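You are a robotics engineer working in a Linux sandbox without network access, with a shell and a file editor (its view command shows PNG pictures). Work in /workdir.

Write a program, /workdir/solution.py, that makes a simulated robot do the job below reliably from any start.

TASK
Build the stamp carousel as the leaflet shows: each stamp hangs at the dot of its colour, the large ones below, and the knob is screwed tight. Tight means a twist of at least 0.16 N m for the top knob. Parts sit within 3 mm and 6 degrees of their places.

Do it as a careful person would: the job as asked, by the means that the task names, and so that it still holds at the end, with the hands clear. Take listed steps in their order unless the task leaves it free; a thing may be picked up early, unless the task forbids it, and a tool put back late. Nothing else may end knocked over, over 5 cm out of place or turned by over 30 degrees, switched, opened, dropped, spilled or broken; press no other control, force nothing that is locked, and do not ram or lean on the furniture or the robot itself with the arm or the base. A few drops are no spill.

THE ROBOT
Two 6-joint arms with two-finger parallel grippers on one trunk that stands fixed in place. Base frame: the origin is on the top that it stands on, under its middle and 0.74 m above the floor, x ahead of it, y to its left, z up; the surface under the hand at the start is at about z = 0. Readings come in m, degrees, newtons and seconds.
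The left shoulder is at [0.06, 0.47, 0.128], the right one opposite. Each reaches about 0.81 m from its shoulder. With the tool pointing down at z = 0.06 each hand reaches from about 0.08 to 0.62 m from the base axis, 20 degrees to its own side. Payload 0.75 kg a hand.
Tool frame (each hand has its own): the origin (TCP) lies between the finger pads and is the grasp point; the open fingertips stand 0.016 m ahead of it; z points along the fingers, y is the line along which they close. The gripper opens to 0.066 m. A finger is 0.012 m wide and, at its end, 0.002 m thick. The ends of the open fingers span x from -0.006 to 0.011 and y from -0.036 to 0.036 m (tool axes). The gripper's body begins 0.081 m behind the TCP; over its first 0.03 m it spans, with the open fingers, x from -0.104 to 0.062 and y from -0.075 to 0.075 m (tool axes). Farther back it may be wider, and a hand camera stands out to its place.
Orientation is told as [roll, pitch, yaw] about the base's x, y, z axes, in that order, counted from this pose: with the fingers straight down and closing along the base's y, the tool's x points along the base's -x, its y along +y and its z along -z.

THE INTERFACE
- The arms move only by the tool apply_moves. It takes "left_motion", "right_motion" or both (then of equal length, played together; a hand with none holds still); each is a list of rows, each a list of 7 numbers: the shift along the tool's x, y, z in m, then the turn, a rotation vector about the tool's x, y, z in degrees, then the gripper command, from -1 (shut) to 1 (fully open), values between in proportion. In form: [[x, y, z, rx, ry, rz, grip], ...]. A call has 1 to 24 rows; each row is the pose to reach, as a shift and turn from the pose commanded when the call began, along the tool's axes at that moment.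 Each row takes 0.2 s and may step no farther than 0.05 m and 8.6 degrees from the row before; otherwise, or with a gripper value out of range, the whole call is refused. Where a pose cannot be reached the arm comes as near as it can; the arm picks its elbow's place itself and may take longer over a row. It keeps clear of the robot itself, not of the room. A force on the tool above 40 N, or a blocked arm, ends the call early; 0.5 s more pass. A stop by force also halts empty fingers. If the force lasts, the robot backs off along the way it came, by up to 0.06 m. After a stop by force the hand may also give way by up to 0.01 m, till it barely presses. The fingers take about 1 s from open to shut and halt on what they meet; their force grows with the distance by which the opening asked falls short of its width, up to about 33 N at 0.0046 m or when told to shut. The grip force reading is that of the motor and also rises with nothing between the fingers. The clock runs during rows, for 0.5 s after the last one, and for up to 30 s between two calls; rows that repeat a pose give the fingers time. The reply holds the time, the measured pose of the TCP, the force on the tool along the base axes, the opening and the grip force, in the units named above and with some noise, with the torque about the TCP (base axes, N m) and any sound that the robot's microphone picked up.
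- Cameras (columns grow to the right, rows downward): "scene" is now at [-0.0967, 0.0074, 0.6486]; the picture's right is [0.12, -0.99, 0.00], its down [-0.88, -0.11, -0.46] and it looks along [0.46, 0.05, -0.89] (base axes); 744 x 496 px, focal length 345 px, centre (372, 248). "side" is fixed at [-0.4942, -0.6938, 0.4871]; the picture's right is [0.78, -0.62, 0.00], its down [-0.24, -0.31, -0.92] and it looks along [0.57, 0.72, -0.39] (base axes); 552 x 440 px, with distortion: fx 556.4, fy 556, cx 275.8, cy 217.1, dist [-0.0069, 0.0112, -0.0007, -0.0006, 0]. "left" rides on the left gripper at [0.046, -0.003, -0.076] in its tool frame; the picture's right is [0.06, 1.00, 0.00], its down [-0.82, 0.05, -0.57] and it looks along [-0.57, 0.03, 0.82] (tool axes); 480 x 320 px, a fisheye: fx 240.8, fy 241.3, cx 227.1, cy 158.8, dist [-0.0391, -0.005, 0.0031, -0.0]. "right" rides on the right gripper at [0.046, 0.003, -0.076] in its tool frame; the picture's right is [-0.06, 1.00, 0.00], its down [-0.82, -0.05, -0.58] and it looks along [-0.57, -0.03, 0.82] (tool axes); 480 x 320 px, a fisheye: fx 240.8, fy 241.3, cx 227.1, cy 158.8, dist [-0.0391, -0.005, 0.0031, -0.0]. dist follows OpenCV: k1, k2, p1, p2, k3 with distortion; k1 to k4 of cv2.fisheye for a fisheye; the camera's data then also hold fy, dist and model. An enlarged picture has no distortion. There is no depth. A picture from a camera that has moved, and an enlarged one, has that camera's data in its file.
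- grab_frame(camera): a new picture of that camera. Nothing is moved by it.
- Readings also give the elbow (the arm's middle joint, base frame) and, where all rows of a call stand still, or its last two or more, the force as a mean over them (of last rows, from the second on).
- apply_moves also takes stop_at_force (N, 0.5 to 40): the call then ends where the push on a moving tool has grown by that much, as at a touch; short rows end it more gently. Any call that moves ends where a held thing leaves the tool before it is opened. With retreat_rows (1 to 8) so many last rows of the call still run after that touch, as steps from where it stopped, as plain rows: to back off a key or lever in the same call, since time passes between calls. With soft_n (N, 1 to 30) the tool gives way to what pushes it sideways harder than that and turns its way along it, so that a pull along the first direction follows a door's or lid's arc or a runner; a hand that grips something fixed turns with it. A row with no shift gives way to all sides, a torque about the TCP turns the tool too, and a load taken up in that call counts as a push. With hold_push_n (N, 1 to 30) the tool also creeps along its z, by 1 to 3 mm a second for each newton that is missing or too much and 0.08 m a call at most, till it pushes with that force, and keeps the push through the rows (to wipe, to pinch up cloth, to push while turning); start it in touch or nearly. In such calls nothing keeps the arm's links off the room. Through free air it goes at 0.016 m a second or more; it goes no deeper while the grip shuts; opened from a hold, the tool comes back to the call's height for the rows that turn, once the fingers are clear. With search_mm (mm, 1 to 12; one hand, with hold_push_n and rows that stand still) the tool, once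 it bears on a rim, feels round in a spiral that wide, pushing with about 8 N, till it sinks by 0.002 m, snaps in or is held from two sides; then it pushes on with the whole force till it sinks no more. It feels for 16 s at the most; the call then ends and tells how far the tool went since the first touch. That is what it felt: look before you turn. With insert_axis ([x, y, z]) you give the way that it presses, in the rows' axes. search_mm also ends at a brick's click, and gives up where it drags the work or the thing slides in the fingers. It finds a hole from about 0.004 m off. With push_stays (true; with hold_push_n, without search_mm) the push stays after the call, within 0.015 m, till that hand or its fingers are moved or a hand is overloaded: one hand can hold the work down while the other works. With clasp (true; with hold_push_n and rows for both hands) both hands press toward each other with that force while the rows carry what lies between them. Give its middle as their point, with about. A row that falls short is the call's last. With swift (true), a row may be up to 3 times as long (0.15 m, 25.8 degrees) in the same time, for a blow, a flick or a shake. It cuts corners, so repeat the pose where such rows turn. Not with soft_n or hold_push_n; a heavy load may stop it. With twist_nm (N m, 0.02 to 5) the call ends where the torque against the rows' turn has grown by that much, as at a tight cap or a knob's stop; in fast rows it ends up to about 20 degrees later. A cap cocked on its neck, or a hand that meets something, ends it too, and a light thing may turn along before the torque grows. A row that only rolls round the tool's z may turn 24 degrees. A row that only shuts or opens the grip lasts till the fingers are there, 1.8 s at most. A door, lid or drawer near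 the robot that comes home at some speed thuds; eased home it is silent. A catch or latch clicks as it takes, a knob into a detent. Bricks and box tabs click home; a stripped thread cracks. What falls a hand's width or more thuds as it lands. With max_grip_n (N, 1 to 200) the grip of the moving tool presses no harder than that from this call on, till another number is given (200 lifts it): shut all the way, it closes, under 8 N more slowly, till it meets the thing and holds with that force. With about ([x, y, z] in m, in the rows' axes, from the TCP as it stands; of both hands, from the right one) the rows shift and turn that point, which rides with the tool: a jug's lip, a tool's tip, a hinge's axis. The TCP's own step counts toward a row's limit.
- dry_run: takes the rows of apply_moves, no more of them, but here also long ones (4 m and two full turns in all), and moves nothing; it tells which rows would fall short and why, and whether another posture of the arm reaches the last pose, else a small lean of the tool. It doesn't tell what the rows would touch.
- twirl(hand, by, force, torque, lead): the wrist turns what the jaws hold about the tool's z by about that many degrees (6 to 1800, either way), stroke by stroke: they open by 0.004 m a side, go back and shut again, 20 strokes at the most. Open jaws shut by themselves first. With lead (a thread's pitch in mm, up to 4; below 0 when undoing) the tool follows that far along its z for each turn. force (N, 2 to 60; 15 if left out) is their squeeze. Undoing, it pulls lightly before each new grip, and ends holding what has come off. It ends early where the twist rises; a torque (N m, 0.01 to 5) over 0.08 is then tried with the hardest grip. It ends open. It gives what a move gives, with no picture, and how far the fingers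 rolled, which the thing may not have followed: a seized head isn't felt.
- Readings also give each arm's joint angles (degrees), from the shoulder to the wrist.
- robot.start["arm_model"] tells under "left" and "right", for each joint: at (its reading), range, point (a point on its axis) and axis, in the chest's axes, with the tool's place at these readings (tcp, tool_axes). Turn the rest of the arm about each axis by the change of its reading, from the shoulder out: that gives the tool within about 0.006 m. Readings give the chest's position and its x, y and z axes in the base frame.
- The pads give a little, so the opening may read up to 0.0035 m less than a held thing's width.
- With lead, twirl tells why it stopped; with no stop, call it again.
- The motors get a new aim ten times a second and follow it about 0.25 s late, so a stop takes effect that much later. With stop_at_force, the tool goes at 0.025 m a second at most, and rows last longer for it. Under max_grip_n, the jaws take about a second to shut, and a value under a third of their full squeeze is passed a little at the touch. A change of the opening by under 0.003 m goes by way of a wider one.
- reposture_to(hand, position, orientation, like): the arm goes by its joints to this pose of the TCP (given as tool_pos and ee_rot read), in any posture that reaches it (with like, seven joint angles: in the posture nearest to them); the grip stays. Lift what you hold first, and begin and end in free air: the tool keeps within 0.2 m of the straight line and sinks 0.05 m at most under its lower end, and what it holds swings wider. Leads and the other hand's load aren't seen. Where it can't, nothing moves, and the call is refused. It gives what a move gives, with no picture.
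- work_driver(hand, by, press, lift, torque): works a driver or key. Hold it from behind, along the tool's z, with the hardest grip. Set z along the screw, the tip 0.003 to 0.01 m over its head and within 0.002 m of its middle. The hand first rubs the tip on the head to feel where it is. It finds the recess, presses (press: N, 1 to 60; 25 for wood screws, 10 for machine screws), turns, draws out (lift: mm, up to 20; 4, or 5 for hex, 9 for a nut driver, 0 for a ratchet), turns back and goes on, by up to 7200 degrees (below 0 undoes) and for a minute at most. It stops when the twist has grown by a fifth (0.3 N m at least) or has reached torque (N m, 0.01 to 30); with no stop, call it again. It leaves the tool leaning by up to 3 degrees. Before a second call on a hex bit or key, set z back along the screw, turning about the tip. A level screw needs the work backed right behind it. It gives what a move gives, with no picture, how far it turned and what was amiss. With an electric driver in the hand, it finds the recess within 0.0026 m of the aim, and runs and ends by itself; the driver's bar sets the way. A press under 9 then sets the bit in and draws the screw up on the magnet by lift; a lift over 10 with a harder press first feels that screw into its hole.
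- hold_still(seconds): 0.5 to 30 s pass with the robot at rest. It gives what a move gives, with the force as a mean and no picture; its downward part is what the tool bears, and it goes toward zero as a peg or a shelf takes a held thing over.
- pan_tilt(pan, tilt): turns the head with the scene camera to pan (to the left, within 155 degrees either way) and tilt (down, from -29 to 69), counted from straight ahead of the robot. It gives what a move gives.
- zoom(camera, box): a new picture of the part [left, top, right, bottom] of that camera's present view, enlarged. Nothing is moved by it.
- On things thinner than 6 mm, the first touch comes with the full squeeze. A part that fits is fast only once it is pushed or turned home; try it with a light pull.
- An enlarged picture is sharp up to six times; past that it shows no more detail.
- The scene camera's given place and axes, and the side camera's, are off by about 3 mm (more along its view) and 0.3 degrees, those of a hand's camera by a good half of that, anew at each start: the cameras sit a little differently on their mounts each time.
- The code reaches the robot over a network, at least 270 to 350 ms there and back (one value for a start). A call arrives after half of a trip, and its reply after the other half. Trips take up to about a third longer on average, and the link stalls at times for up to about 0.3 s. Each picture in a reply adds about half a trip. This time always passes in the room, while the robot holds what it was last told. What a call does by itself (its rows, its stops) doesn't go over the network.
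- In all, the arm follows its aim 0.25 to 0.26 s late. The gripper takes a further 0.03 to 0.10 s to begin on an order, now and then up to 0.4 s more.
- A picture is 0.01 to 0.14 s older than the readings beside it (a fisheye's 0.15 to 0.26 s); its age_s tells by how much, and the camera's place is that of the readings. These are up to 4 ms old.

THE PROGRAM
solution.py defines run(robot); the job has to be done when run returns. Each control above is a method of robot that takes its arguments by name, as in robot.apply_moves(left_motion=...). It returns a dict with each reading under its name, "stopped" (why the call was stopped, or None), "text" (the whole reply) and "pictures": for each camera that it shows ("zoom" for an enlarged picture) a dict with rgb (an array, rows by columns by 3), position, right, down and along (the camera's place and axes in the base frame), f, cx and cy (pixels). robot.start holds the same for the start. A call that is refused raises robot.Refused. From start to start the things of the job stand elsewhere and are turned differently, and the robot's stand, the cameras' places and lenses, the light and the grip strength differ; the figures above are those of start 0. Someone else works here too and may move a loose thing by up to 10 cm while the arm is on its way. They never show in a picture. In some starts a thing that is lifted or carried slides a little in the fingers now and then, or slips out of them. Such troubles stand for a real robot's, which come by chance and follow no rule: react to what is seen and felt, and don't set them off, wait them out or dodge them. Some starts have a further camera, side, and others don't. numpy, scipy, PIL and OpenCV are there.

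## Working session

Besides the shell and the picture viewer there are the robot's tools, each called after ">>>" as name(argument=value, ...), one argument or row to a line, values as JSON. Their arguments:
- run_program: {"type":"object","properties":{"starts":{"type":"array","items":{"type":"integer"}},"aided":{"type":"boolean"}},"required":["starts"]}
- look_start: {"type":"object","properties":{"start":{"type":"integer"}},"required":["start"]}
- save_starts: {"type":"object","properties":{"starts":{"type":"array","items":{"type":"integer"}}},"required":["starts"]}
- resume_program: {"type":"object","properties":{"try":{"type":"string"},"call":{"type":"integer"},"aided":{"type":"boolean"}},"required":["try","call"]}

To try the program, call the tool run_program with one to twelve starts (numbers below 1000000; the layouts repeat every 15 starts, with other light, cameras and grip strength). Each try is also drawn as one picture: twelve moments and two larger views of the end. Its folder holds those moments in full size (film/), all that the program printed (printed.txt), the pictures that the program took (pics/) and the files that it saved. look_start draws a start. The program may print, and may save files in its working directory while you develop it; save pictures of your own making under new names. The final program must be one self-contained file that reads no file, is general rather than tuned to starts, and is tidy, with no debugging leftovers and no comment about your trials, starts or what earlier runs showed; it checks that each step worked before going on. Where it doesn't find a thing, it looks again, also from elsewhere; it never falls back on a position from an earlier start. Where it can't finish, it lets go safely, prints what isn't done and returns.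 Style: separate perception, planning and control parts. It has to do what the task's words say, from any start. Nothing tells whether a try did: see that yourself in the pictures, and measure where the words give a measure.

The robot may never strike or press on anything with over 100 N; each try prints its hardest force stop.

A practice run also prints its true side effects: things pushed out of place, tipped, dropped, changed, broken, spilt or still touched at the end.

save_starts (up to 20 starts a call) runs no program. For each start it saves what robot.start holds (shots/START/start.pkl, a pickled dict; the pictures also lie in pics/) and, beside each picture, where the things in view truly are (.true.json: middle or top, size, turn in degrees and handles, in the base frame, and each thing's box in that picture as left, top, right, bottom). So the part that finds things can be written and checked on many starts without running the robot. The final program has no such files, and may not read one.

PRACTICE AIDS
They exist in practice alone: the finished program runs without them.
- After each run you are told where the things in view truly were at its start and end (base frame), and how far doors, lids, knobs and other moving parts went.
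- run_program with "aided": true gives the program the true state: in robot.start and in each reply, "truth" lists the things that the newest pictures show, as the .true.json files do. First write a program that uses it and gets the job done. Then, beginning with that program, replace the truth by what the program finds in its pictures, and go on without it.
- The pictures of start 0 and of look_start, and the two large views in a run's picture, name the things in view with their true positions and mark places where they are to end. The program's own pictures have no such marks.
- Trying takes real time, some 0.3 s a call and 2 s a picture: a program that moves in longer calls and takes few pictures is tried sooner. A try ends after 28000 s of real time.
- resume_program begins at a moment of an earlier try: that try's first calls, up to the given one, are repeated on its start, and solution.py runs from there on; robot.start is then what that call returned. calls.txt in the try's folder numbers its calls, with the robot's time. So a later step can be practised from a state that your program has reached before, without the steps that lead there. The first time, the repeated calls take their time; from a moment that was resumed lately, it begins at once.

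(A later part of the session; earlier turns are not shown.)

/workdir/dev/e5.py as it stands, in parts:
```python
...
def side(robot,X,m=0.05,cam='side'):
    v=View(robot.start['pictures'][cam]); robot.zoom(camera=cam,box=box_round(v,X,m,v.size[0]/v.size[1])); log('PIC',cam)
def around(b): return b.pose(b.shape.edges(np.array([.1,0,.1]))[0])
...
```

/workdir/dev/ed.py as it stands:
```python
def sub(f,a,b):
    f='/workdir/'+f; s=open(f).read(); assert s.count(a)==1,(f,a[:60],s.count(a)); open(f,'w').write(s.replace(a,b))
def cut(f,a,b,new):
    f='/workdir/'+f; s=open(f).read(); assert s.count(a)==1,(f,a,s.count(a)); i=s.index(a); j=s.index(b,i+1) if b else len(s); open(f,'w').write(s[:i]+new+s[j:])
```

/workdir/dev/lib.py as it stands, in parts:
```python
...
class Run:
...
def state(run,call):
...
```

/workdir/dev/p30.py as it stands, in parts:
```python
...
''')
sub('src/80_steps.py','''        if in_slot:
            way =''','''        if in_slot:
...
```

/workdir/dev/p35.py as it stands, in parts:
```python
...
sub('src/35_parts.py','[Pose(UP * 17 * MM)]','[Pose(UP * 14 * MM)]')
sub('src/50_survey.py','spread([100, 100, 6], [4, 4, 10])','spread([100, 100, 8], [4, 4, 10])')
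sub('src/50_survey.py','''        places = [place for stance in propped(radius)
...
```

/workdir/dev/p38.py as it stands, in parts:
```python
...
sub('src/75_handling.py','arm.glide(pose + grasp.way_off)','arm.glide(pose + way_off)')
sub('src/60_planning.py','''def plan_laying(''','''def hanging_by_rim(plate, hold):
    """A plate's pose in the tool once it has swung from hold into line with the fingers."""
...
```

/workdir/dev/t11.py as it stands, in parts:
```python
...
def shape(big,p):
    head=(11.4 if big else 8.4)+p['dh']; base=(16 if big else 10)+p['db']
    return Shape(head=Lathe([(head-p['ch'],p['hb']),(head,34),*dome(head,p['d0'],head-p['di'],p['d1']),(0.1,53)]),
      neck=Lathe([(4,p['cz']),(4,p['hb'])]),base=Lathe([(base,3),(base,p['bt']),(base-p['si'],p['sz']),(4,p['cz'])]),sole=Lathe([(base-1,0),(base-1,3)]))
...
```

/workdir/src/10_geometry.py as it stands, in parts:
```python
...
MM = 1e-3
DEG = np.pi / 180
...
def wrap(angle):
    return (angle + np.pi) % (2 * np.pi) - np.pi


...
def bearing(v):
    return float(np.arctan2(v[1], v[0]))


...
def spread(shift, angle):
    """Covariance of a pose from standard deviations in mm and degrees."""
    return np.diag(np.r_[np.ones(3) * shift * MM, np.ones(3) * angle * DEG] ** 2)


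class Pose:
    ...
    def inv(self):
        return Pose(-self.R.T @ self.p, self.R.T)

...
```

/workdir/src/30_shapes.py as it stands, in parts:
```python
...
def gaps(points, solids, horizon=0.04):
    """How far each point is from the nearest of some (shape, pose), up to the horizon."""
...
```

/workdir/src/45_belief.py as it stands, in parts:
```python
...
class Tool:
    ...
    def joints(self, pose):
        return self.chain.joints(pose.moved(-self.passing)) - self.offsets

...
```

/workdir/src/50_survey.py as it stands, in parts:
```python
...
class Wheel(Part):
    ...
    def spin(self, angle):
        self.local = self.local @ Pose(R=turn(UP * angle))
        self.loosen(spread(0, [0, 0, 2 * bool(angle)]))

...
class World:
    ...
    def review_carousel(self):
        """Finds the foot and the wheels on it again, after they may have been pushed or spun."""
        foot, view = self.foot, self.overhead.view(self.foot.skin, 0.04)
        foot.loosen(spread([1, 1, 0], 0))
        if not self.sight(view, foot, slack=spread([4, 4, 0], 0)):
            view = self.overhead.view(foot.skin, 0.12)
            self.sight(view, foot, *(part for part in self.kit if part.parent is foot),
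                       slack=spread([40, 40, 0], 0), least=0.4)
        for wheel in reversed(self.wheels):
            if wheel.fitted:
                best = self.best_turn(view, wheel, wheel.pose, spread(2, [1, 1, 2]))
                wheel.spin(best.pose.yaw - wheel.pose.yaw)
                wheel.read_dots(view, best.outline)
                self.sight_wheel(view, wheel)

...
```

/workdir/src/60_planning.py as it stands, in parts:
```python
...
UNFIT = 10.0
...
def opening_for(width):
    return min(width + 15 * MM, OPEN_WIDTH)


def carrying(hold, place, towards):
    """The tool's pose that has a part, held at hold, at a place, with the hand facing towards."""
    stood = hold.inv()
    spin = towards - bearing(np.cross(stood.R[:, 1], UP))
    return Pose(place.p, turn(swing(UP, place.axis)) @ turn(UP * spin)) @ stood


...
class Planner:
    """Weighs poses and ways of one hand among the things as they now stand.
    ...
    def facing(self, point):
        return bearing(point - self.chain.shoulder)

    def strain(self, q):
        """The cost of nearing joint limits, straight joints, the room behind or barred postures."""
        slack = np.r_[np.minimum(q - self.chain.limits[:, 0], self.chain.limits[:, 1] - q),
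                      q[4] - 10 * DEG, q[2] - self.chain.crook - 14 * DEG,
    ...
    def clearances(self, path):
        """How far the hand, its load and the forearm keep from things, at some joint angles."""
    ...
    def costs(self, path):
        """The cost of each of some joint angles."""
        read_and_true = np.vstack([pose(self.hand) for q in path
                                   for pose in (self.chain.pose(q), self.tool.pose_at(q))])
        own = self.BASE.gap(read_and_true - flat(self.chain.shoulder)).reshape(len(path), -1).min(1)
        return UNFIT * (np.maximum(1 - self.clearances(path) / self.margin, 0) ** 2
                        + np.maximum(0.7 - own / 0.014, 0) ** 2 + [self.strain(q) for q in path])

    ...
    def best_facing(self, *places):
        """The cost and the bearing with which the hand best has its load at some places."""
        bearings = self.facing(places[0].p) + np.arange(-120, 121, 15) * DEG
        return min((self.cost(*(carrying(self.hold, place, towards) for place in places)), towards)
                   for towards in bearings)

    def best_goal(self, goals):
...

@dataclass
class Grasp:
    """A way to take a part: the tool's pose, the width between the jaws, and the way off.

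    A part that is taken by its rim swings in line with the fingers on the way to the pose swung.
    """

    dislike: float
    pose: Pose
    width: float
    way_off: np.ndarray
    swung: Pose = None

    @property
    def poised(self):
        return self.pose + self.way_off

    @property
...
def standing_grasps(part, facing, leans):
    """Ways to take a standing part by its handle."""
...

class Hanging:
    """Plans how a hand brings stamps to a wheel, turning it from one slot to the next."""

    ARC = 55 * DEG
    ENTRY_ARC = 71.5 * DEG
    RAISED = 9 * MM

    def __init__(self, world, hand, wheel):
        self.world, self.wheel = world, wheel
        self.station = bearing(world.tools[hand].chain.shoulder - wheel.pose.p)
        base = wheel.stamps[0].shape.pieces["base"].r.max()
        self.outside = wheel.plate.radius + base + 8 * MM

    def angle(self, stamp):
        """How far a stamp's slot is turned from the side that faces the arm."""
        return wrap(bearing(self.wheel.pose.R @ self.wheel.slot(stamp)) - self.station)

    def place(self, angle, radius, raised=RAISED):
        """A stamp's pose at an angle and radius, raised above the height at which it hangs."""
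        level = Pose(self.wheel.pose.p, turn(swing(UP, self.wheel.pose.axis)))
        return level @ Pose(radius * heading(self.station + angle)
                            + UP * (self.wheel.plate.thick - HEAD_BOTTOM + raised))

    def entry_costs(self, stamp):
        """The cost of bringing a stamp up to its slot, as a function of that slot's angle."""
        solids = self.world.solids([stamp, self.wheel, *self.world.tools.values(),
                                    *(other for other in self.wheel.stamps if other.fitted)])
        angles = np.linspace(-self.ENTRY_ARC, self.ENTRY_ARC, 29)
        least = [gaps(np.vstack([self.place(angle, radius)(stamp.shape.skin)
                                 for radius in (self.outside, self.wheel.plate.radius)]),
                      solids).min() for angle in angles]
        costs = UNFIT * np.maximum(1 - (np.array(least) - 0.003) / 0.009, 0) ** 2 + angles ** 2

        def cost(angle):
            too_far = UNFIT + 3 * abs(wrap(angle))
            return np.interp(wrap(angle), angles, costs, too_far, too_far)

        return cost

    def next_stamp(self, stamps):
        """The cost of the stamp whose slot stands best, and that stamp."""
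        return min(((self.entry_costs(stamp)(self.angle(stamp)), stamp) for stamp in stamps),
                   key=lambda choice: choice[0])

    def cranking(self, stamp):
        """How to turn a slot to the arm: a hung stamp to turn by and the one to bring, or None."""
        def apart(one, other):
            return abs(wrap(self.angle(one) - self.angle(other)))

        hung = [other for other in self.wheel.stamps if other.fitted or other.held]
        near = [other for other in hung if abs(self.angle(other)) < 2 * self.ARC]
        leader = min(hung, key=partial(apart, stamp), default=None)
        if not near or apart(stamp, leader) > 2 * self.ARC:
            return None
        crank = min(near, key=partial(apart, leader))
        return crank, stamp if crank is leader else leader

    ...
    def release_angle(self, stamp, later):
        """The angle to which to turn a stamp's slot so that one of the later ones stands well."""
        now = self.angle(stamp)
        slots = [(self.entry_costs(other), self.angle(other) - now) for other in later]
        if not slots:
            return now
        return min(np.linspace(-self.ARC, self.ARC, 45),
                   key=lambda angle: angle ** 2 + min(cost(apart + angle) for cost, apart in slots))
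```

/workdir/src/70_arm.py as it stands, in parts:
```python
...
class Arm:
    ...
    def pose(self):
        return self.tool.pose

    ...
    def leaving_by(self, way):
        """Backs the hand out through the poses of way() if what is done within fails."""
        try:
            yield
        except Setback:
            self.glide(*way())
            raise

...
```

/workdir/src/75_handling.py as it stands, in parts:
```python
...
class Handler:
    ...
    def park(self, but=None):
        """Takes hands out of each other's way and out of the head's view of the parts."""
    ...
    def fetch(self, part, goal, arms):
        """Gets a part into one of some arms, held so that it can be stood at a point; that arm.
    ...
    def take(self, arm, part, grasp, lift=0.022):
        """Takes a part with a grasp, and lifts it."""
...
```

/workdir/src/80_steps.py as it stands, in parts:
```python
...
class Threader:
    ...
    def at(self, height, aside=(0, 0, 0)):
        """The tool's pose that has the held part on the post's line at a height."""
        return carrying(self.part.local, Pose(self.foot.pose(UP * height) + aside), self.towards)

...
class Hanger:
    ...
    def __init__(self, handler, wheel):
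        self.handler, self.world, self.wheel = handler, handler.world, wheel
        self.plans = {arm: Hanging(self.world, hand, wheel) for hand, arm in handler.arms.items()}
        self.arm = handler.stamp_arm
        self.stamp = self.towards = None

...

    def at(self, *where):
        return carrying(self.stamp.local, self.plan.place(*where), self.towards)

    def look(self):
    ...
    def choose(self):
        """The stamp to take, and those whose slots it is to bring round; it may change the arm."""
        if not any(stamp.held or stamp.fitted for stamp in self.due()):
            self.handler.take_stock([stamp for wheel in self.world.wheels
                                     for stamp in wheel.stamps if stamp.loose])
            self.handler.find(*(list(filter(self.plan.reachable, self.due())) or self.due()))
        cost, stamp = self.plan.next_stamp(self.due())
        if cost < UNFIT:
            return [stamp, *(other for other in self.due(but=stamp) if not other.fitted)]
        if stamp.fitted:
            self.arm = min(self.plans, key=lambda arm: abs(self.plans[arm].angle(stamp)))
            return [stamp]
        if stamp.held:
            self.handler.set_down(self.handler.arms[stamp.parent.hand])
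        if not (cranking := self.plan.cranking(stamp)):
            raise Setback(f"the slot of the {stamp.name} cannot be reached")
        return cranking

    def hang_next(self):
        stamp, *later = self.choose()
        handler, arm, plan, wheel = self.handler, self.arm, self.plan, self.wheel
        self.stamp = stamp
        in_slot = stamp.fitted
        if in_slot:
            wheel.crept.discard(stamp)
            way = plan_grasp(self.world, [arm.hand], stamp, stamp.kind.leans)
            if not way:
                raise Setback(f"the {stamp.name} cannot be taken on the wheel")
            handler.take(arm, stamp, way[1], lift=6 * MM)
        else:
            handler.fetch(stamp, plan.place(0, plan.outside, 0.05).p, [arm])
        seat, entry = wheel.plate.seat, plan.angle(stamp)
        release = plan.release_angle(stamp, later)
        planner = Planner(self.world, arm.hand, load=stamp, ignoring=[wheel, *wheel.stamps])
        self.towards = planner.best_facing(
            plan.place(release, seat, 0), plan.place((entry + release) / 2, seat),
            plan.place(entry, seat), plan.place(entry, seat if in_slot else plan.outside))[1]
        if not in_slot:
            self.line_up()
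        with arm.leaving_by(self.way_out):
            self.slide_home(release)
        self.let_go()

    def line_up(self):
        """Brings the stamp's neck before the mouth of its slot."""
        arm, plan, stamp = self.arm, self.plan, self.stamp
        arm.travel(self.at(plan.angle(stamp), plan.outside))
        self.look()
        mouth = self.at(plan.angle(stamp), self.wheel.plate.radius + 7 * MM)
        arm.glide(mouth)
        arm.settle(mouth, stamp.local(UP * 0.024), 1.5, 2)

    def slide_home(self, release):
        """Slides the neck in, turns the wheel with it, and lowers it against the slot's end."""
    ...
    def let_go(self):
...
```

```bash
cd /workdir/dev && cat > p40.py <<'E'
from ed import *
f='src/60_planning.py'
sub(f,'''        self.world, self.wheel = world, wheel
        self.station''','''        self.world, self.hand, self.wheel = world, hand, wheel
        self.station''')
sub(f,'''            too_far = UNFIT + 3 * abs(wrap(angle))
            return np.interp(wrap(angle), angles, costs, too_far, too_far)
''','''            too_far = UNFIT + 3 * abs(wrap(angle))
            return min(too_far, np.interp(wrap(angle), angles, costs, too_far, too_far))
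''')
sub(f,'''                   key=lambda angle: angle ** 2 + min(cost(apart + angle) for cost, apart in slots))
''','''                   key=lambda angle: angle ** 2 + min(cost(apart + angle) for cost, apart in slots))

    def course(self, stamp, hold, later):
        """The best course for a stamp that is held at hold; a steady hand is liked best."""
        def cost(course):
            poses = (carrying(hold, self.place(*stop), course.facing(stop[0])) for stop in stops)
            return planner.cost(*poses) + course.turning

        wheel, seat = self.wheel, self.wheel.plate.seat
        planner = Planner(self.world, self.hand, None, stamp, hold, [wheel, *wheel.stamps])
        entry, release = self.angle(stamp), self.release_angle(stamp, later)
        arc = np.linspace(entry, release, 1 + int(abs(release - entry) / (25 * DEG)), False)
        stops = [(release, seat, 0), *((angle, seat) for angle in arc)]
        if not stamp.fitted:
            stops.append((entry, self.outside))
        return min((Course(release, towards, turning) for turning in (False, True)
                    for towards in planner.bearings(self.place(release, seat).p)), key=cost)
''')
sub(f,'''class Hanging:
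''','''@dataclass
class Course:
    """The angle to which a stamp's slot is turned, and the hand's bearing there.

    On the way the hand is steady, or else is turning with the wheel to keep off the post.
    """

    release: float
    towards: float
    turning: bool

    def facing(self, angle):
        return self.towards + self.turning * (angle - self.release)


class Hanging:
''')
sub(f,'''        bearings = self.facing(places[0].p) + np.arange(-120, 121, 15) * DEG
        return min((self.cost(*(carrying(self.hold, place, towards) for place in places)), towards)
                   for towards in bearings)
''','''        return min((self.cost(*(carrying(self.hold, place, towards) for place in places)), towards)
                   for towards in self.bearings(places[0].p))
''')
sub(f,'''        return bearing(point - self.chain.shoulder)
''','''        return bearing(point - self.chain.shoulder)

    def bearings(self, point):
        return self.facing(point) + np.arange(-120, 121, 15) * DEG
''')
f='src/80_steps.py'
sub(f,"        self.stamp = self.towards = None","        self.stamp = self.course = None")
sub(f,'''    def at(self, *where):
        return carrying(self.stamp.local, self.plan.place(*where), self.towards)
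''','''    def at(self, angle, *where):
        return carrying(self.stamp.local, self.plan.place(angle, *where), self.course.facing(angle))
''')
cut(f,"    def hang_next(self):","    def line_up(self):",'''    def hang_next(self):
        stamp, *later = self.choose()
        self.stamp, arm, plan = stamp, self.arm, self.plan
        if stamp.fitted:
            self.take_in_slot(later)
        else:
            self.handler.fetch(stamp, plan.place(0, plan.outside, 0.05).p, [arm])
            self.course = plan.course(stamp, stamp.local, later)
            self.line_up()
        with arm.leaving_by(self.way_out):
            self.slide_home(self.course.release)
        self.let_go()

    def take_in_slot(self, later):
        """Takes a stamp that hangs already, with the hand facing as its course needs."""
        stamp, plan = self.stamp, self.plan
        self.wheel.crept.discard(stamp)
        grasp = next(standing_grasps(stamp, 0, stamp.kind.leans))
        hold = grasp.pose.inv() @ stamp.pose
        self.handler.park(but=self.arm)
        self.course = plan.course(stamp, hold, later)
        grasp.pose = carrying(hold, stamp.pose, self.course.facing(plan.angle(stamp)))
        self.handler.take(self.arm, stamp, grasp, lift=6 * MM)

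''')
sub('src/50_survey.py',"slack=spread([40, 40, 0], 0), least=0.4)","slack=spread([40, 40, 0], 0), least=0.3)")
E
python3 p40.py; cd ..; cat src/*.py > /tmp/s.py; grep -n "== hang_next\|== inspect" runs/042_start78/log.txt | head -30
cd dev; cat > t31.py <<'E'
from lib import *
import time
for run in ('042_start78','042_start84','042_start83'):
  r=Run(run); calls=[e[1] for e in r.other if e[0]=='state']
  for which in (0,1):
    for c in calls:
        j=state(r,c); w=j.world; wheel=w.wheels[which]
        if sum(s.fitted for s in wheel.stamps)==3: break
    stamp=[s for s in wheel.stamps if s.fitted][0]
    for hand in ('right',):
      plan=Hanging(w,hand,wheel); grasp=next(standing_grasps(stamp,0,stamp.kind.leans)); hold=grasp.pose.inv()@stamp.pose
      print(run,wheel.name,hand); t=time.time()
      for entry in range(-110,111,20):
        wheel.spin(entry*DEG-plan.angle(stamp)); row=[]
        for rel in (-55,-25,0,25,55,entry):
            plan.release_angle=lambda *a: rel*DEG
            co=plan.course(stamp,hold,[])
            p=Planner(w,hand,None,stamp,hold,[wheel,*wheel.stamps])
            Q=[p.tool.joints(carrying(hold,plan.place(a,wheel.plate.seat,z),co.facing(a))) for a in np.linspace(entry,rel,25)*DEG for z in (0,0.009)]
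            row.append('%s%4.1f/%2.0f/%3.0f'%('ST'[co.turning],p.costs(Q).max(),min(99,p.clearances(Q).min()*1e3),abs(np.diff(Q,axis=0)).max()/DEG))
        print('%5d'%entry,*row)
      print('time',(time.time()-t)/72)
E
python3 t31.py
```

```text
147:[92 139s] == hang_next large wheel
178:[110 165s] == hang_next large wheel
211:[132 195s] == hang_next large wheel
242:[150 222s] == hang_next large wheel
274:[169 250s] == hang_next large wheel
306:[188 279s] == hang_next large wheel
337:[206 305s] == hang_next large wheel
368:[224 332s] == hang_next large wheel
401:[243 360s] == inspect large wheel
539:[316 457s] == hang_next small wheel
573:[335 485s] == hang_next small wheel
605:[354 512s] == hang_next small wheel
632:[370 533s] == hang_next small wheel
668:[393 568s] == hang_next small wheel
702:[414 598s] == hang_next small wheel
735:[434 625s] == inspect small wheel
759:[440 631s] == hang_next small wheel
782:[454 656s] == inspect small wheel
042_start78 large wheel right
 -110 S25.0/-7/  2 S27.8/-8/  2 S28.3/-8/  3 S20.7/-5/  3 S35.7/-11/  4 S 2.4/ 6/  1
  -90 S25.0/-7/  2 S27.8/-8/  2 S28.4/-8/  2 S20.8/-5/  3 S23.8/-7/  3 S15.8/-3/  1
  -70 S19.0/-5/  2 S19.1/-5/  2 S27.0/-8/  2 S26.6/-8/  2 S19.0/-5/  3 S19.0/-5/  1
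  -50 S10.3/-0/  2 S16.0/-3/  2 T 8.2/ 1/  3 T 6.3/ 2/  4 S12.6/-1/  2 S 9.8/ 0/  2
  -30 S10.3/-0/  2 S 0.1/11/  2 S 0.0/11/  2 S 0.0/12/  2 S 0.1/11/  2 S 0.0/12/  2
  -10 S10.3/-0/  2 S 0.0/16/  2 S 0.0/22/  2 S 0.0/22/  2 S 0.0/22/  2 S 0.0/23/  2
   10 S10.1/-0/  2 S 0.0/16/  2 S 0.0/22/  2 S 0.0/22/  2 S 0.0/22/  2 S 0.0/22/  2
   30 S10.2/-0/  2 S 0.0/16/  2 S 0.0/22/  2 S 0.0/22/  2 S 0.0/22/  2 S 0.0/22/  2
   50 S10.2/-0/  2 S 0.0/16/  2 S 0.0/18/  2 S 0.0/14/  2 S 0.0/22/  2 S 0.0/11/  2
   70 S10.1/-0/  3 S 0.0/17/  2 S 0.0/14/  2 S 0.0/22/  2 S 0.0/22/  2 S 0.0/21/  1
   90 S10.1/-0/  3 S 0.2/10/  3 S 0.0/22/  2 S 0.0/21/  2 S 0.0/17/  2 S 0.0/16/  1
  110 S10.1/-0/  4 T 0.0/16/  8 T 0.0/22/  6 S 0.0/16/  2 S 0.0/12/  2 S 0.0/12/  1
time 0.37095898389816284
042_start78 small wheel right
 -110 S 0.0/15/  2 S 1.2/ 8/  3 T 0.0/18/  6 T 0.0/18/  7 T 0.0/12/  8 S 0.0/15/  2
  -90 S 0.4/10/  2 S 0.1/11/  2 S 0.0/12/  3 T 0.0/18/  6 T 0.0/12/  7 S 0.0/13/  2
  -70 S 0.0/13/  2 S 0.0/14/  2 S 0.0/15/  2 S 1.4/ 7/  2 T 0.0/12/  6 S 0.0/12/  2
  -50 S 0.0/13/  2 S 0.0/15/  2 S 0.6/ 9/  2 S 0.2/10/  2 T 0.0/12/  5 S 0.0/15/  2
  -30 S 0.0/13/  2 S 0.0/17/  2 S 0.0/17/  2 S 0.0/18/  2 S 0.0/13/  2 S 0.0/17/  2
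  -10 S 0.0/13/  2 S 0.0/18/  2 S 0.0/18/  2 S 0.0/18/  2 S 0.0/13/  2 S 0.0/18/  2
   10 S 0.0/13/  2 S 0.0/18/  2 S 0.0/18/  2 S 0.0/18/  2 S 0.0/13/  2 S 0.0/18/  2
   30 S 0.0/13/  2 S 0.0/18/  2 S 0.0/18/  2 S 0.0/17/  2 S 0.0/13/  2 S 0.0/17/  2
   50 T 0.0/13/  5 S 0.2/10/  2 S 0.6/ 9/  2 S 0.0/16/  2 S 0.0/13/  2 S 0.0/15/  2
   70 S 7.3/ 2/  3 S 1.3/ 8/  2 S 0.0/15/  2 S 0.0/14/  2 S 0.0/13/  2 S 0.0/12/  2
   90 T 0.0/13/  7 T 0.0/18/  6 S 0.0/12/  3 S 0.1/11/  2 S 0.3/10/  2 S 0.0/16/  2
  110 T 0.0/13/  8 T 0.0/18/  7 T 0.0/18/  6 S 1.0/ 8/  3 S 0.0/15/  2 S 0.0/15/  2
time 0.2934867772791121
042_start84 large wheel right
 -110 S 0.0/21/  2 S 0.0/12/  2 T 0.0/21/  7 T 0.0/17/  8 T 0.0/14/  9 S 0.0/21/  1
  -90 S 0.0/14/  2 S 0.0/14/  2 S 0.0/15/  2 T 0.0/21/  7 T 0.0/17/  8 S 0.0/13/  2
  -70 S 0.0/19/  2 S 0.0/21/  2 S 0.0/13/  2 S 0.0/17/  2 T 0.0/17/  7 S 0.0/18/  2
  -50 S 0.0/20/  2 S 0.0/14/  2 S 0.0/18/  2 S 0.0/21/  2 S 0.0/11/  2 S 0.0/23/  2
  -30 S 0.0/20/  2 S 0.0/22/  2 S 0.0/22/  2 S 0.0/22/  2 S 0.0/20/  2 S 0.0/23/  2
  -10 S 0.0/20/  2 S 0.0/22/  2 S 0.0/22/  2 S 0.0/22/  2 S 0.0/20/  2 S 0.0/22/  2
   10 S 0.0/20/  2 S 0.0/22/  2 S 0.0/22/  2 S 0.0/22/  2 S 0.0/20/  2 S 0.0/22/  2
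   30 S 0.0/20/  2 S 0.0/22/  2 S 0.0/22/  2 S 0.0/22/  2 S 0.0/20/  2 S 0.0/22/  2
   50 S 0.2/10/  2 S 0.0/22/  2 S 0.0/18/  2 S 0.0/13/  2 S 0.0/20/  2 S 0.0/22/  2
   70 T 0.0/20/  7 S 0.0/18/  2 S 0.0/13/  2 S 0.0/21/  2 S 0.0/21/  2 S 0.0/20/  2
   90 T 0.0/20/  8 S 0.4/10/  2 S 0.0/21/  2 S 0.0/20/  2 S 0.0/16/  2 S 0.0/15/  2
  110 T 0.0/20/  9 T 0.0/22/  8 S 0.5/ 9/  2 S 0.0/15/  2 S 0.0/12/  2 S 0.1/11/  2
time 0.31792981757058036
042_start84 small wheel right
 -110 S 0.0/15/  2 S 1.3/ 8/  2 T 0.0/18/  6 T 0.0/18/  7 T 0.0/12/  8 S 0.0/15/  2
  -90 S 0.5/ 9/  2 S 0.2/11/  2 S 0.0/12/  2 T 0.0/18/  6 T 0.0/12/  7 S 0.0/13/  2
  -70 S 0.0/12/  2 S 0.0/13/  2 S 0.0/15/  2 S 1.3/ 8/  2 T 0.0/12/  6 S 0.0/12/  2
  -50 S 0.0/12/  2 S 0.0/15/  2 S 0.5/ 9/  2 S 0.1/11/  2 T 0.0/12/  5 S 0.0/15/  2
  -30 S 0.0/12/  2 S 0.0/17/  2 S 0.0/18/  2 S 0.0/18/  2 S 0.0/12/  2 S 0.0/17/  2
  -10 S 0.0/12/  2 S 0.0/18/  2 S 0.0/18/  2 S 0.0/18/  2 S 0.0/12/  2 S 0.0/18/  2
   10 S 0.0/12/  2 S 0.0/18/  2 S 0.0/18/  2 S 0.0/18/  2 S 0.0/12/  2 S 0.0/18/  2
   30 S 0.0/12/  2 S 0.0/18/  2 S 0.0/18/  2 S 0.0/17/  2 S 0.0/12/  2 S 0.0/17/  2
   50 S 4.5/ 4/  2 S 0.2/10/  2 S 0.5/ 9/  2 S 0.0/16/  2 S 0.0/12/  2 S 0.0/15/  2
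   70 S 7.0/ 2/  2 S 1.1/ 8/  2 S 0.0/15/  2 S 0.0/14/  2 S 0.0/13/  2 S 0.0/12/  2
   90 T 0.0/12/  7 T 0.0/18/  6 S 0.0/12/  2 S 0.1/11/  2 S 0.3/10/  2 S 0.0/17/  2
  110 T 0.0/12/  8 T 0.0/18/  7 T 0.0/18/  6 S 0.9/ 8/  2 S 1.5/ 7/  2 S 0.1/11/  2
time 0.3504868547121684
042_start83 large wheel right
 -110 S 0.0/21/  2 S 0.0/12/  3 T 0.0/22/  6 T 0.0/22/  8 T 0.0/18/  9 S 0.0/21/  1
  -90 S 0.0/15/  2 S 0.0/17/  2 S 0.0/19/  2 T 0.0/22/  6 T 0.0/18/  8 S 0.0/14/  1
  -70 S 0.0/19/  2 S 0.0/21/  2 S 0.0/12/  2 S 0.0/16/  2 T 0.0/18/  7 S 0.0/18/  1
  -50 S 0.0/19/  2 S 0.0/15/  2 S 0.0/18/  2 S 0.0/20/  2 S 0.4/10/  2 S 0.0/12/  2
  -30 S 0.0/19/  2 S 0.0/22/  2 S 0.0/22/  2 S 0.0/22/  2 S 0.0/21/  2 S 0.0/23/  2
  -10 S 0.0/19/  2 S 0.0/22/  2 S 0.0/22/  2 S 0.0/22/  2 S 0.0/21/  2 S 0.0/22/  2
   10 S 0.0/19/  2 S 0.0/22/  2 S 0.0/22/  2 S 0.0/22/  2 S 0.0/21/  2 S 0.0/22/  2
   30 S 0.0/19/  2 S 0.0/22/  2 S 0.0/22/  2 S 0.0/22/  2 S 0.0/21/  2 S 0.0/22/  2
   50 S 0.7/ 9/  2 S 0.0/21/  2 S 0.0/17/  2 S 0.0/13/  2 S 0.0/21/  2 S 0.0/21/  2
   70 T 0.0/19/  7 S 0.0/17/  2 S 0.0/13/  2 S 0.0/21/  2 S 0.0/21/  2 S 0.0/21/  1
   90 T 0.0/19/  8 S 0.2/10/  3 S 0.0/21/  3 S 0.0/20/  2 S 0.0/17/  2 S 0.0/16/  1
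  110 T 0.0/19/  9 T 0.0/21/  8 S 0.4/10/  3 S 0.0/16/  3 S 0.0/13/  2 S 0.1/11/  1
time 0.31346070435312057
042_start83 small wheel right
 -110 S 0.0/14/  3 S 1.4/ 7/  3 T 0.0/18/  6 T 0.0/18/  8 T 0.0/18/  9 S 0.0/15/  2
  -90 S 0.5/ 9/  2 S 0.2/10/  2 S 0.0/11/  3 T 0.0/18/  6 T 0.0/12/  7 S 0.0/13/  2
  -70 S 0.0/12/  2 S 0.0/13/  2 S 0.0/14/  2 S 1.6/ 7/  2 T 0.0/12/  6 S 0.0/12/  2
  -50 S 0.0/13/  2 S 0.0/15/  2 S 0.0/16/  2 S 0.2/10/  2 T 0.0/12/  5 S 0.0/15/  2
  -30 S 0.0/13/  2 S 0.0/17/  2 S 0.0/17/  2 S 0.0/18/  2 S 0.0/12/  2 S 0.0/17/  2
  -10 S 0.0/13/  2 S 0.0/18/  2 S 0.0/18/  2 S 0.0/18/  2 S 0.0/12/  2 S 0.0/18/  2
   10 S 0.0/13/  2 S 0.0/18/  2 S 0.0/18/  2 S 0.0/18/  2 S 0.0/12/  2 S 0.0/18/  2
   30 S 0.0/13/  2 S 0.0/18/  2 S 0.0/17/  2 S 0.0/17/  2 S 0.0/12/  2 S 0.0/17/  2
   50 T 0.0/13/  5 S 0.3/10/  2 S 0.0/16/  2 S 0.0/16/  2 S 0.0/12/  2 S 0.0/15/  2
   70 S 7.0/ 2/  3 S 1.4/ 8/  2 S 0.0/15/  2 S 0.0/14/  2 S 0.0/13/  2 S 0.0/12/  2
   90 T 0.0/13/  7 T 0.0/17/  6 S 0.0/12/  3 S 0.1/11/  2 S 0.3/10/  2 S 0.0/17/  2
  110 T 0.0/18/  9 T 0.0/18/  8 S 6.8/ 2/  3 S 0.8/ 9/  3 S 1.3/ 8/  3 S 0.1/11/  2
time 0.3210003872712453
```

```bash
cd /workdir/dev && cat > p41.py <<'E'
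from ed import *
f='src/60_planning.py'
sub(f,'''        planner = Planner(self.world, self.hand, None, stamp, hold, [wheel, *wheel.stamps])
''','''        planner = Planner(self.world, self.hand, opening_for(stamp.kind.grip_width * MM),
                          ignoring=[wheel, *wheel.stamps])
''')
sub(f,"abs(release - entry) / (25 * DEG)","abs(release - entry) / (12 * DEG)")
E
python3 p41.py; sed -i "s/p=Planner(w,hand,None,stamp,hold,\[wheel,\*wheel.stamps\])/p=Planner(w,hand,opening_for(stamp.kind.grip_width*MM),ignoring=[wheel,*wheel.stamps])/; s/for run in .*/for run in ('042_start78','042_start73'):/; s/range(-110,111,20)/range(-110,111,28)/" t31.py; python3 t31.py
```

```text
042_start78 large wheel right
 -110 S25.1/-7/  2 S28.0/-8/  2 S28.3/-8/  3 S20.8/-5/  3 S36.0/-11/  4 S 2.4/ 6/  1
  -82 S25.1/-7/  2 S27.1/-8/  2 S28.3/-8/  2 S20.8/-5/  3 S36.2/-11/  3 S16.0/-3/  1
  -54 S10.1/-0/  2 S15.1/-3/  2 S11.3/-1/  2 S16.6/-3/  2 S19.9/-5/  2 S 8.7/ 1/  2
  -26 S10.3/-0/  2 S 0.0/14/  2 S 0.0/15/  2 S 0.0/15/  2 S 0.0/15/  2 S 0.0/14/  2
    2 S10.1/-0/  2 S 0.0/15/  2 S 0.0/23/  2 S 0.0/22/  2 S 0.0/22/  2 S 0.0/23/  2
   30 S10.2/-0/  2 S 0.0/15/  2 S 0.0/22/  2 S 0.0/23/  2 S 0.0/22/  2 S 0.0/25/  2
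   58 S10.1/-0/  2 S 0.0/14/  2 S 0.0/22/  2 S 0.0/22/  2 S 0.0/19/  2 S 0.0/18/  2
   86 S10.1/-0/  3 S 0.2/10/  3 S 0.0/13/  2 S 0.0/22/  2 S 0.0/21/  2 S 0.0/20/  1
time 0.2848239607281155
042_start78 small wheel right
 -110 S 0.0/15/  2 S 1.2/ 8/  3 T 0.0/27/  6 T 0.0/18/  7 T 0.0/12/  8 S 0.0/15/  2
  -82 S 0.0/14/  2 S 0.0/15/  2 S 0.0/12/  2 T 0.0/18/  5 T 0.0/12/  7 S 0.0/14/  2
  -54 S 0.0/13/  2 S 0.0/14/  2 S 0.0/15/  2 S 0.0/13/  2 T 0.0/12/  5 S 0.0/13/  2
  -26 S 0.0/13/  2 S 0.0/18/  2 S 0.0/19/  2 S 0.0/18/  2 S 0.0/13/  2 S 0.0/18/  2
    2 S 0.0/13/  2 S 0.0/18/  2 S 0.0/26/  2 S 0.0/18/  2 S 0.0/13/  2 S 0.0/26/  2
   30 S 0.0/13/  2 S 0.0/18/  2 S 0.0/18/  2 S 0.0/17/  2 S 0.0/13/  2 S 0.0/17/  2
   58 T 0.0/13/  6 S 0.0/14/  2 S 0.0/13/  2 S 0.0/12/  2 S 0.1/11/  2 S 0.0/17/  2
   86 T 0.0/13/  7 T 0.0/18/  6 S 0.0/12/  2 S 0.0/13/  2 S 0.0/12/  2 S 0.0/12/  2
time 0.2731191913286845
042_start73 large wheel right
 -110 S23.9/-7/  2 S23.7/-6/  2 S21.8/-6/  3 S14.9/-3/  3 S18.1/-4/  4 S 0.8/ 9/  1
  -82 S23.2/-6/  2 S23.7/-6/  2 S21.9/-6/  2 S17.7/-4/  3 S22.0/-6/  3 S 9.8/ 0/  1
  -54 S 4.4/ 4/  1 T 3.1/ 5/  2 S 4.7/ 4/  2 T 4.8/ 4/  5 T 6.6/ 2/  6 S 4.0/ 4/  1
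  -26 T 4.7/ 4/  2 S 0.0/22/  2 S 0.0/22/  2 S 0.0/22/  2 S 0.0/21/  2 S 0.0/22/  2
    2 T 4.5/ 4/  2 S 0.0/22/  2 S 0.0/23/  2 S 0.0/22/  2 S 0.0/21/  2 S 0.0/23/  2
   30 T 6.4/ 2/  5 S 0.0/22/  2 S 0.0/22/  2 S 0.0/23/  2 S 0.0/21/  2 S 0.0/26/  2
   58 T 6.4/ 2/  7 S 0.0/13/  2 S 0.0/22/  2 S 0.0/21/  2 S 0.0/18/  2 S 0.0/18/  2
   86 T 6.4/ 2/  8 S 0.2/10/  3 S 0.0/13/  2 S 0.0/22/  2 S 0.0/21/  2 S 0.0/20/  1
time 0.27273082070880467
042_start73 small wheel right
 -110 S 0.0/15/  2 S 1.0/ 8/  3 T 0.0/27/  6 T 0.0/18/  7 T 0.0/13/  8 S 0.0/15/  2
  -82 S 0.0/14/  2 S 0.0/15/  2 S 1.0/ 8/  2 T 0.0/18/  5 T 0.0/13/  7 S 0.0/14/  2
  -54 S 0.0/13/  2 S 0.0/14/  2 S 0.0/15/  2 S 0.0/14/  2 T 0.0/13/  5 S 0.0/13/  2
  -26 S 0.0/13/  2 S 0.0/18/  2 S 0.0/19/  2 S 0.0/18/  2 S 0.0/13/  2 S 0.0/18/  2
    2 S 0.0/13/  2 S 0.0/18/  2 S 0.0/26/  2 S 0.0/18/  2 S 0.0/13/  2 S 0.0/26/  2
   30 S 0.0/13/  2 S 0.0/18/  2 S 0.0/17/  2 S 0.0/17/  2 S 0.0/13/  2 S 0.0/17/  2
   58 T 0.0/12/  6 S 0.0/13/  2 S 0.0/13/  2 S 0.0/12/  2 S 0.1/11/  2 S 0.0/17/  2
   86 T 0.0/12/  7 T 0.0/18/  6 S 0.0/12/  2 S 0.0/13/  2 S 0.0/12/  2 S 0.0/12/  2
time 0.26902272635036045
```

```bash
cd /workdir/dev && cat > p42.py <<'E'
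from ed import *
f='src/60_planning.py'
cut(f,"    def entry_costs(self, stamp):","        def cost(angle):",'''    def rooms(self, stamp, angles, radii):
        """At each of some angles, how far a stamp at some radii keeps from things around."""
        solids = self.world.solids([stamp, *self.world.tools.values(), self.world.foot,
                                    *(part for part in self.world.kit if part.fitted)])
        return np.array([gaps(np.vstack([self.place(angle, radius)(stamp.shape.skin)
                                         for radius in radii]), solids).min() for angle in angles])

    def angle_costs(self, stamp, entering=True):
        """The cost of bringing a stamp to its slot, or of leaving it there, by that slot's angle."""
        plate, angles = self.wheel.plate, np.linspace(-self.ENTRY_ARC, self.ENTRY_ARC, 29)
        rooms = self.rooms(stamp, angles, (self.outside, plate.radius) if entering else [plate.seat])
        costs = UNFIT * np.maximum(1 - (rooms - 0.003) / 0.009, 0) ** 2 + angles ** 2

''')
sub(f,"self.entry_costs(stamp)(self.angle(stamp))","self.angle_costs(stamp)(self.angle(stamp))")
sub(f,"    def cranking(self, stamp):",'''    def handy(self, stamp):
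        """Whether a stamp can be taken in its slot and led round to the arm's side."""
        way = np.linspace(self.angle(stamp), 0, 9)
        return (abs(way[0]) < 2 * self.ARC
                and self.rooms(stamp, way, [self.wheel.plate.seat]).min() > 5 * MM)

    def cranking(self, stamp):''')
sub(f,"        near = [other for other in hung if abs(self.angle(other)) < 2 * self.ARC]\n","        near = list(filter(self.handy, hung))\n")
cut(f,"        now = self.angle(stamp)\n        slots","    def course(",'''        now, leaving = self.angle(stamp), self.angle_costs(stamp, entering=False)
        slots = [(self.angle_costs(other), self.angle(other) - now) for other in later]
        if not slots:
            return now
        return min(np.linspace(-self.ARC, self.ARC, 45), key=lambda angle: (
            leaving(angle) + min(cost(apart + angle) for cost, apart in slots)))

''')
f='src/80_steps.py'
sub(f,'''            return [stamp]
        if stamp.held:''','''            if self.plan.handy(stamp):
                return [stamp]
        if stamp.held:''')
E
python3 p42.py; cd ..; cat src/*.py > /tmp/s.py; sed -n '/^def gaps/,/^def /p' src/30_shapes.py; sed -n '/^class Hanging/,$p' src/60_planning.py; cat dev/lint.py | head -8
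```

```text
def gaps(points, solids, horizon=0.04):
    """How far each point is from the nearest of some (shape, pose), up to the horizon."""
    least = np.full(len(points), horizon)
    for shape, pose in solids:
        apart = points - pose(shape.middle)
        near = np.einsum("ij,ij->i", apart, apart) < (shape.size + horizon) ** 2
        if near.any():
            least[near] = np.minimum(least[near], shape.gap(pose.inv()(points[near])))
    return least


class Hanging:
    """Plans how a hand brings stamps to a wheel, turning it from one slot to the next."""

    ARC = 55 * DEG
    ENTRY_ARC = 71.5 * DEG
    RAISED = 9 * MM

    def __init__(self, world, hand, wheel):
        self.world, self.hand, self.wheel = world, hand, wheel
        self.station = bearing(world.tools[hand].chain.shoulder - wheel.pose.p)
        base = wheel.stamps[0].shape.pieces["base"].r.max()
        self.outside = wheel.plate.radius + base + 8 * MM

    def angle(self, stamp):
        """How far a stamp's slot is turned from the side that faces the arm."""
        return wrap(bearing(self.wheel.pose.R @ self.wheel.slot(stamp)) - self.station)

    def place(self, angle, radius, raised=RAISED):
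        """A stamp's pose at an angle and radius, raised above the height at which it hangs."""
        level = Pose(self.wheel.pose.p, turn(swing(UP, self.wheel.pose.axis)))
        return level @ Pose(radius * heading(self.station + angle)
                            + UP * (self.wheel.plate.thick - HEAD_BOTTOM + raised))

    def rooms(self, stamp, angles, radii):
        """At each of some angles, how far a stamp at some radii keeps from things around."""
        solids = self.world.solids([stamp, *self.world.tools.values(), self.world.foot,
                                    *(part for part in self.world.kit if part.fitted)])
        return np.array([gaps(np.vstack([self.place(angle, radius)(stamp.shape.skin)
                                         for radius in radii]), solids).min() for angle in angles])

    def angle_costs(self, stamp, entering=True):
        """The cost of bringing a stamp to its slot, or of leaving it there, by that slot's angle."""
        plate, angles = self.wheel.plate, np.linspace(-self.ENTRY_ARC, self.ENTRY_ARC, 29)
        rooms = self.rooms(stamp, angles, (self.outside, plate.radius) if entering else [plate.seat])
        costs = UNFIT * np.maximum(1 - (rooms - 0.003) / 0.009, 0) ** 2 + angles ** 2

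        def cost(angle):
            too_far = UNFIT + 3 * abs(wrap(angle))
            return min(too_far, np.interp(wrap(angle), angles, costs, too_far, too_far))

        return cost

    def next_stamp(self, stamps):
        """The cost of the stamp whose slot stands best, and that stamp."""
        return min(((self.angle_costs(stamp)(self.angle(stamp)), stamp) for stamp in stamps),
                   key=lambda choice: choice[0])

    def handy(self, stamp):
        """Whether a stamp can be taken in its slot and led round to the arm's side."""
        way = np.linspace(self.angle(stamp), 0, 9)
        return (abs(way[0]) < 2 * self.ARC
                and self.rooms(stamp, way, [self.wheel.plate.seat]).min() > 5 * MM)

    def cranking(self, stamp):
        """How to turn a slot to the arm: a hung stamp to turn by and the one to bring, or None."""
        def apart(one, other):
            return abs(wrap(self.angle(one) - self.angle(other)))

        hung = [other for other in self.wheel.stamps if other.fitted or other.held]
        near = list(filter(self.handy, hung))
        leader = min(hung, key=partial(apart, stamp), default=None)
        if not near or apart(stamp, leader) > 2 * self.ARC:
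            return None
        crank = min(near, key=partial(apart, leader))
        return crank, stamp if crank is leader else leader

    def reachable(self, stamp):
        return abs(self.angle(stamp)) < self.ENTRY_ARC or self.cranking(stamp) is not None

    def release_angle(self, stamp, later):
        """The angle to which to turn a stamp's slot so that one of the later ones stands well."""
        now, leaving = self.angle(stamp), self.angle_costs(stamp, entering=False)
        slots = [(self.angle_costs(other), self.angle(other) - now) for other in later]
        if not slots:
            return now
        return min(np.linspace(-self.ARC, self.ARC, 45), key=lambda angle: (
            leaving(angle) + min(cost(apart + angle) for cost, apart in slots)))

    def course(self, stamp, hold, later):
        """The best course for a stamp that is held at hold; a steady hand is liked best."""
        def cost(course):
            poses = (carrying(hold, self.place(*stop), course.facing(stop[0])) for stop in stops)
            return planner.cost(*poses) + course.turning

        wheel, seat = self.wheel, self.wheel.plate.seat
        planner = Planner(self.world, self.hand, opening_for(stamp.kind.grip_width * MM),
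                          ignoring=[wheel, *wheel.stamps])
        entry, release = self.angle(stamp), self.release_angle(stamp, later)
        arc = np.linspace(entry, release, 1 + int(abs(release - entry) / (12 * DEG)), False)
        stops = [(release, seat, 0), *((angle, seat) for angle in arc)]
        if not stamp.fitted:
            stops.append((entry, self.outside))
        return min((Course(release, towards, turning) for turning in (False, True)
                    for towards in planner.bearings(self.place(release, seat).p)), key=cost)


import ast,builtins,sys,glob,symtable,re
src=''.join(open(f).read() for f in sorted(glob.glob('/workdir/src/*.py')))
t=ast.parse(src); st=symtable.symtable(src,'s','exec')
G={s.get_name() for s in st.get_symbols() if s.is_assigned() or s.is_imported() or s.is_namespace()}
used=set()
def walk(s):
    for y in s.get_symbols():
        if y.is_global() and y.is_referenced():
```

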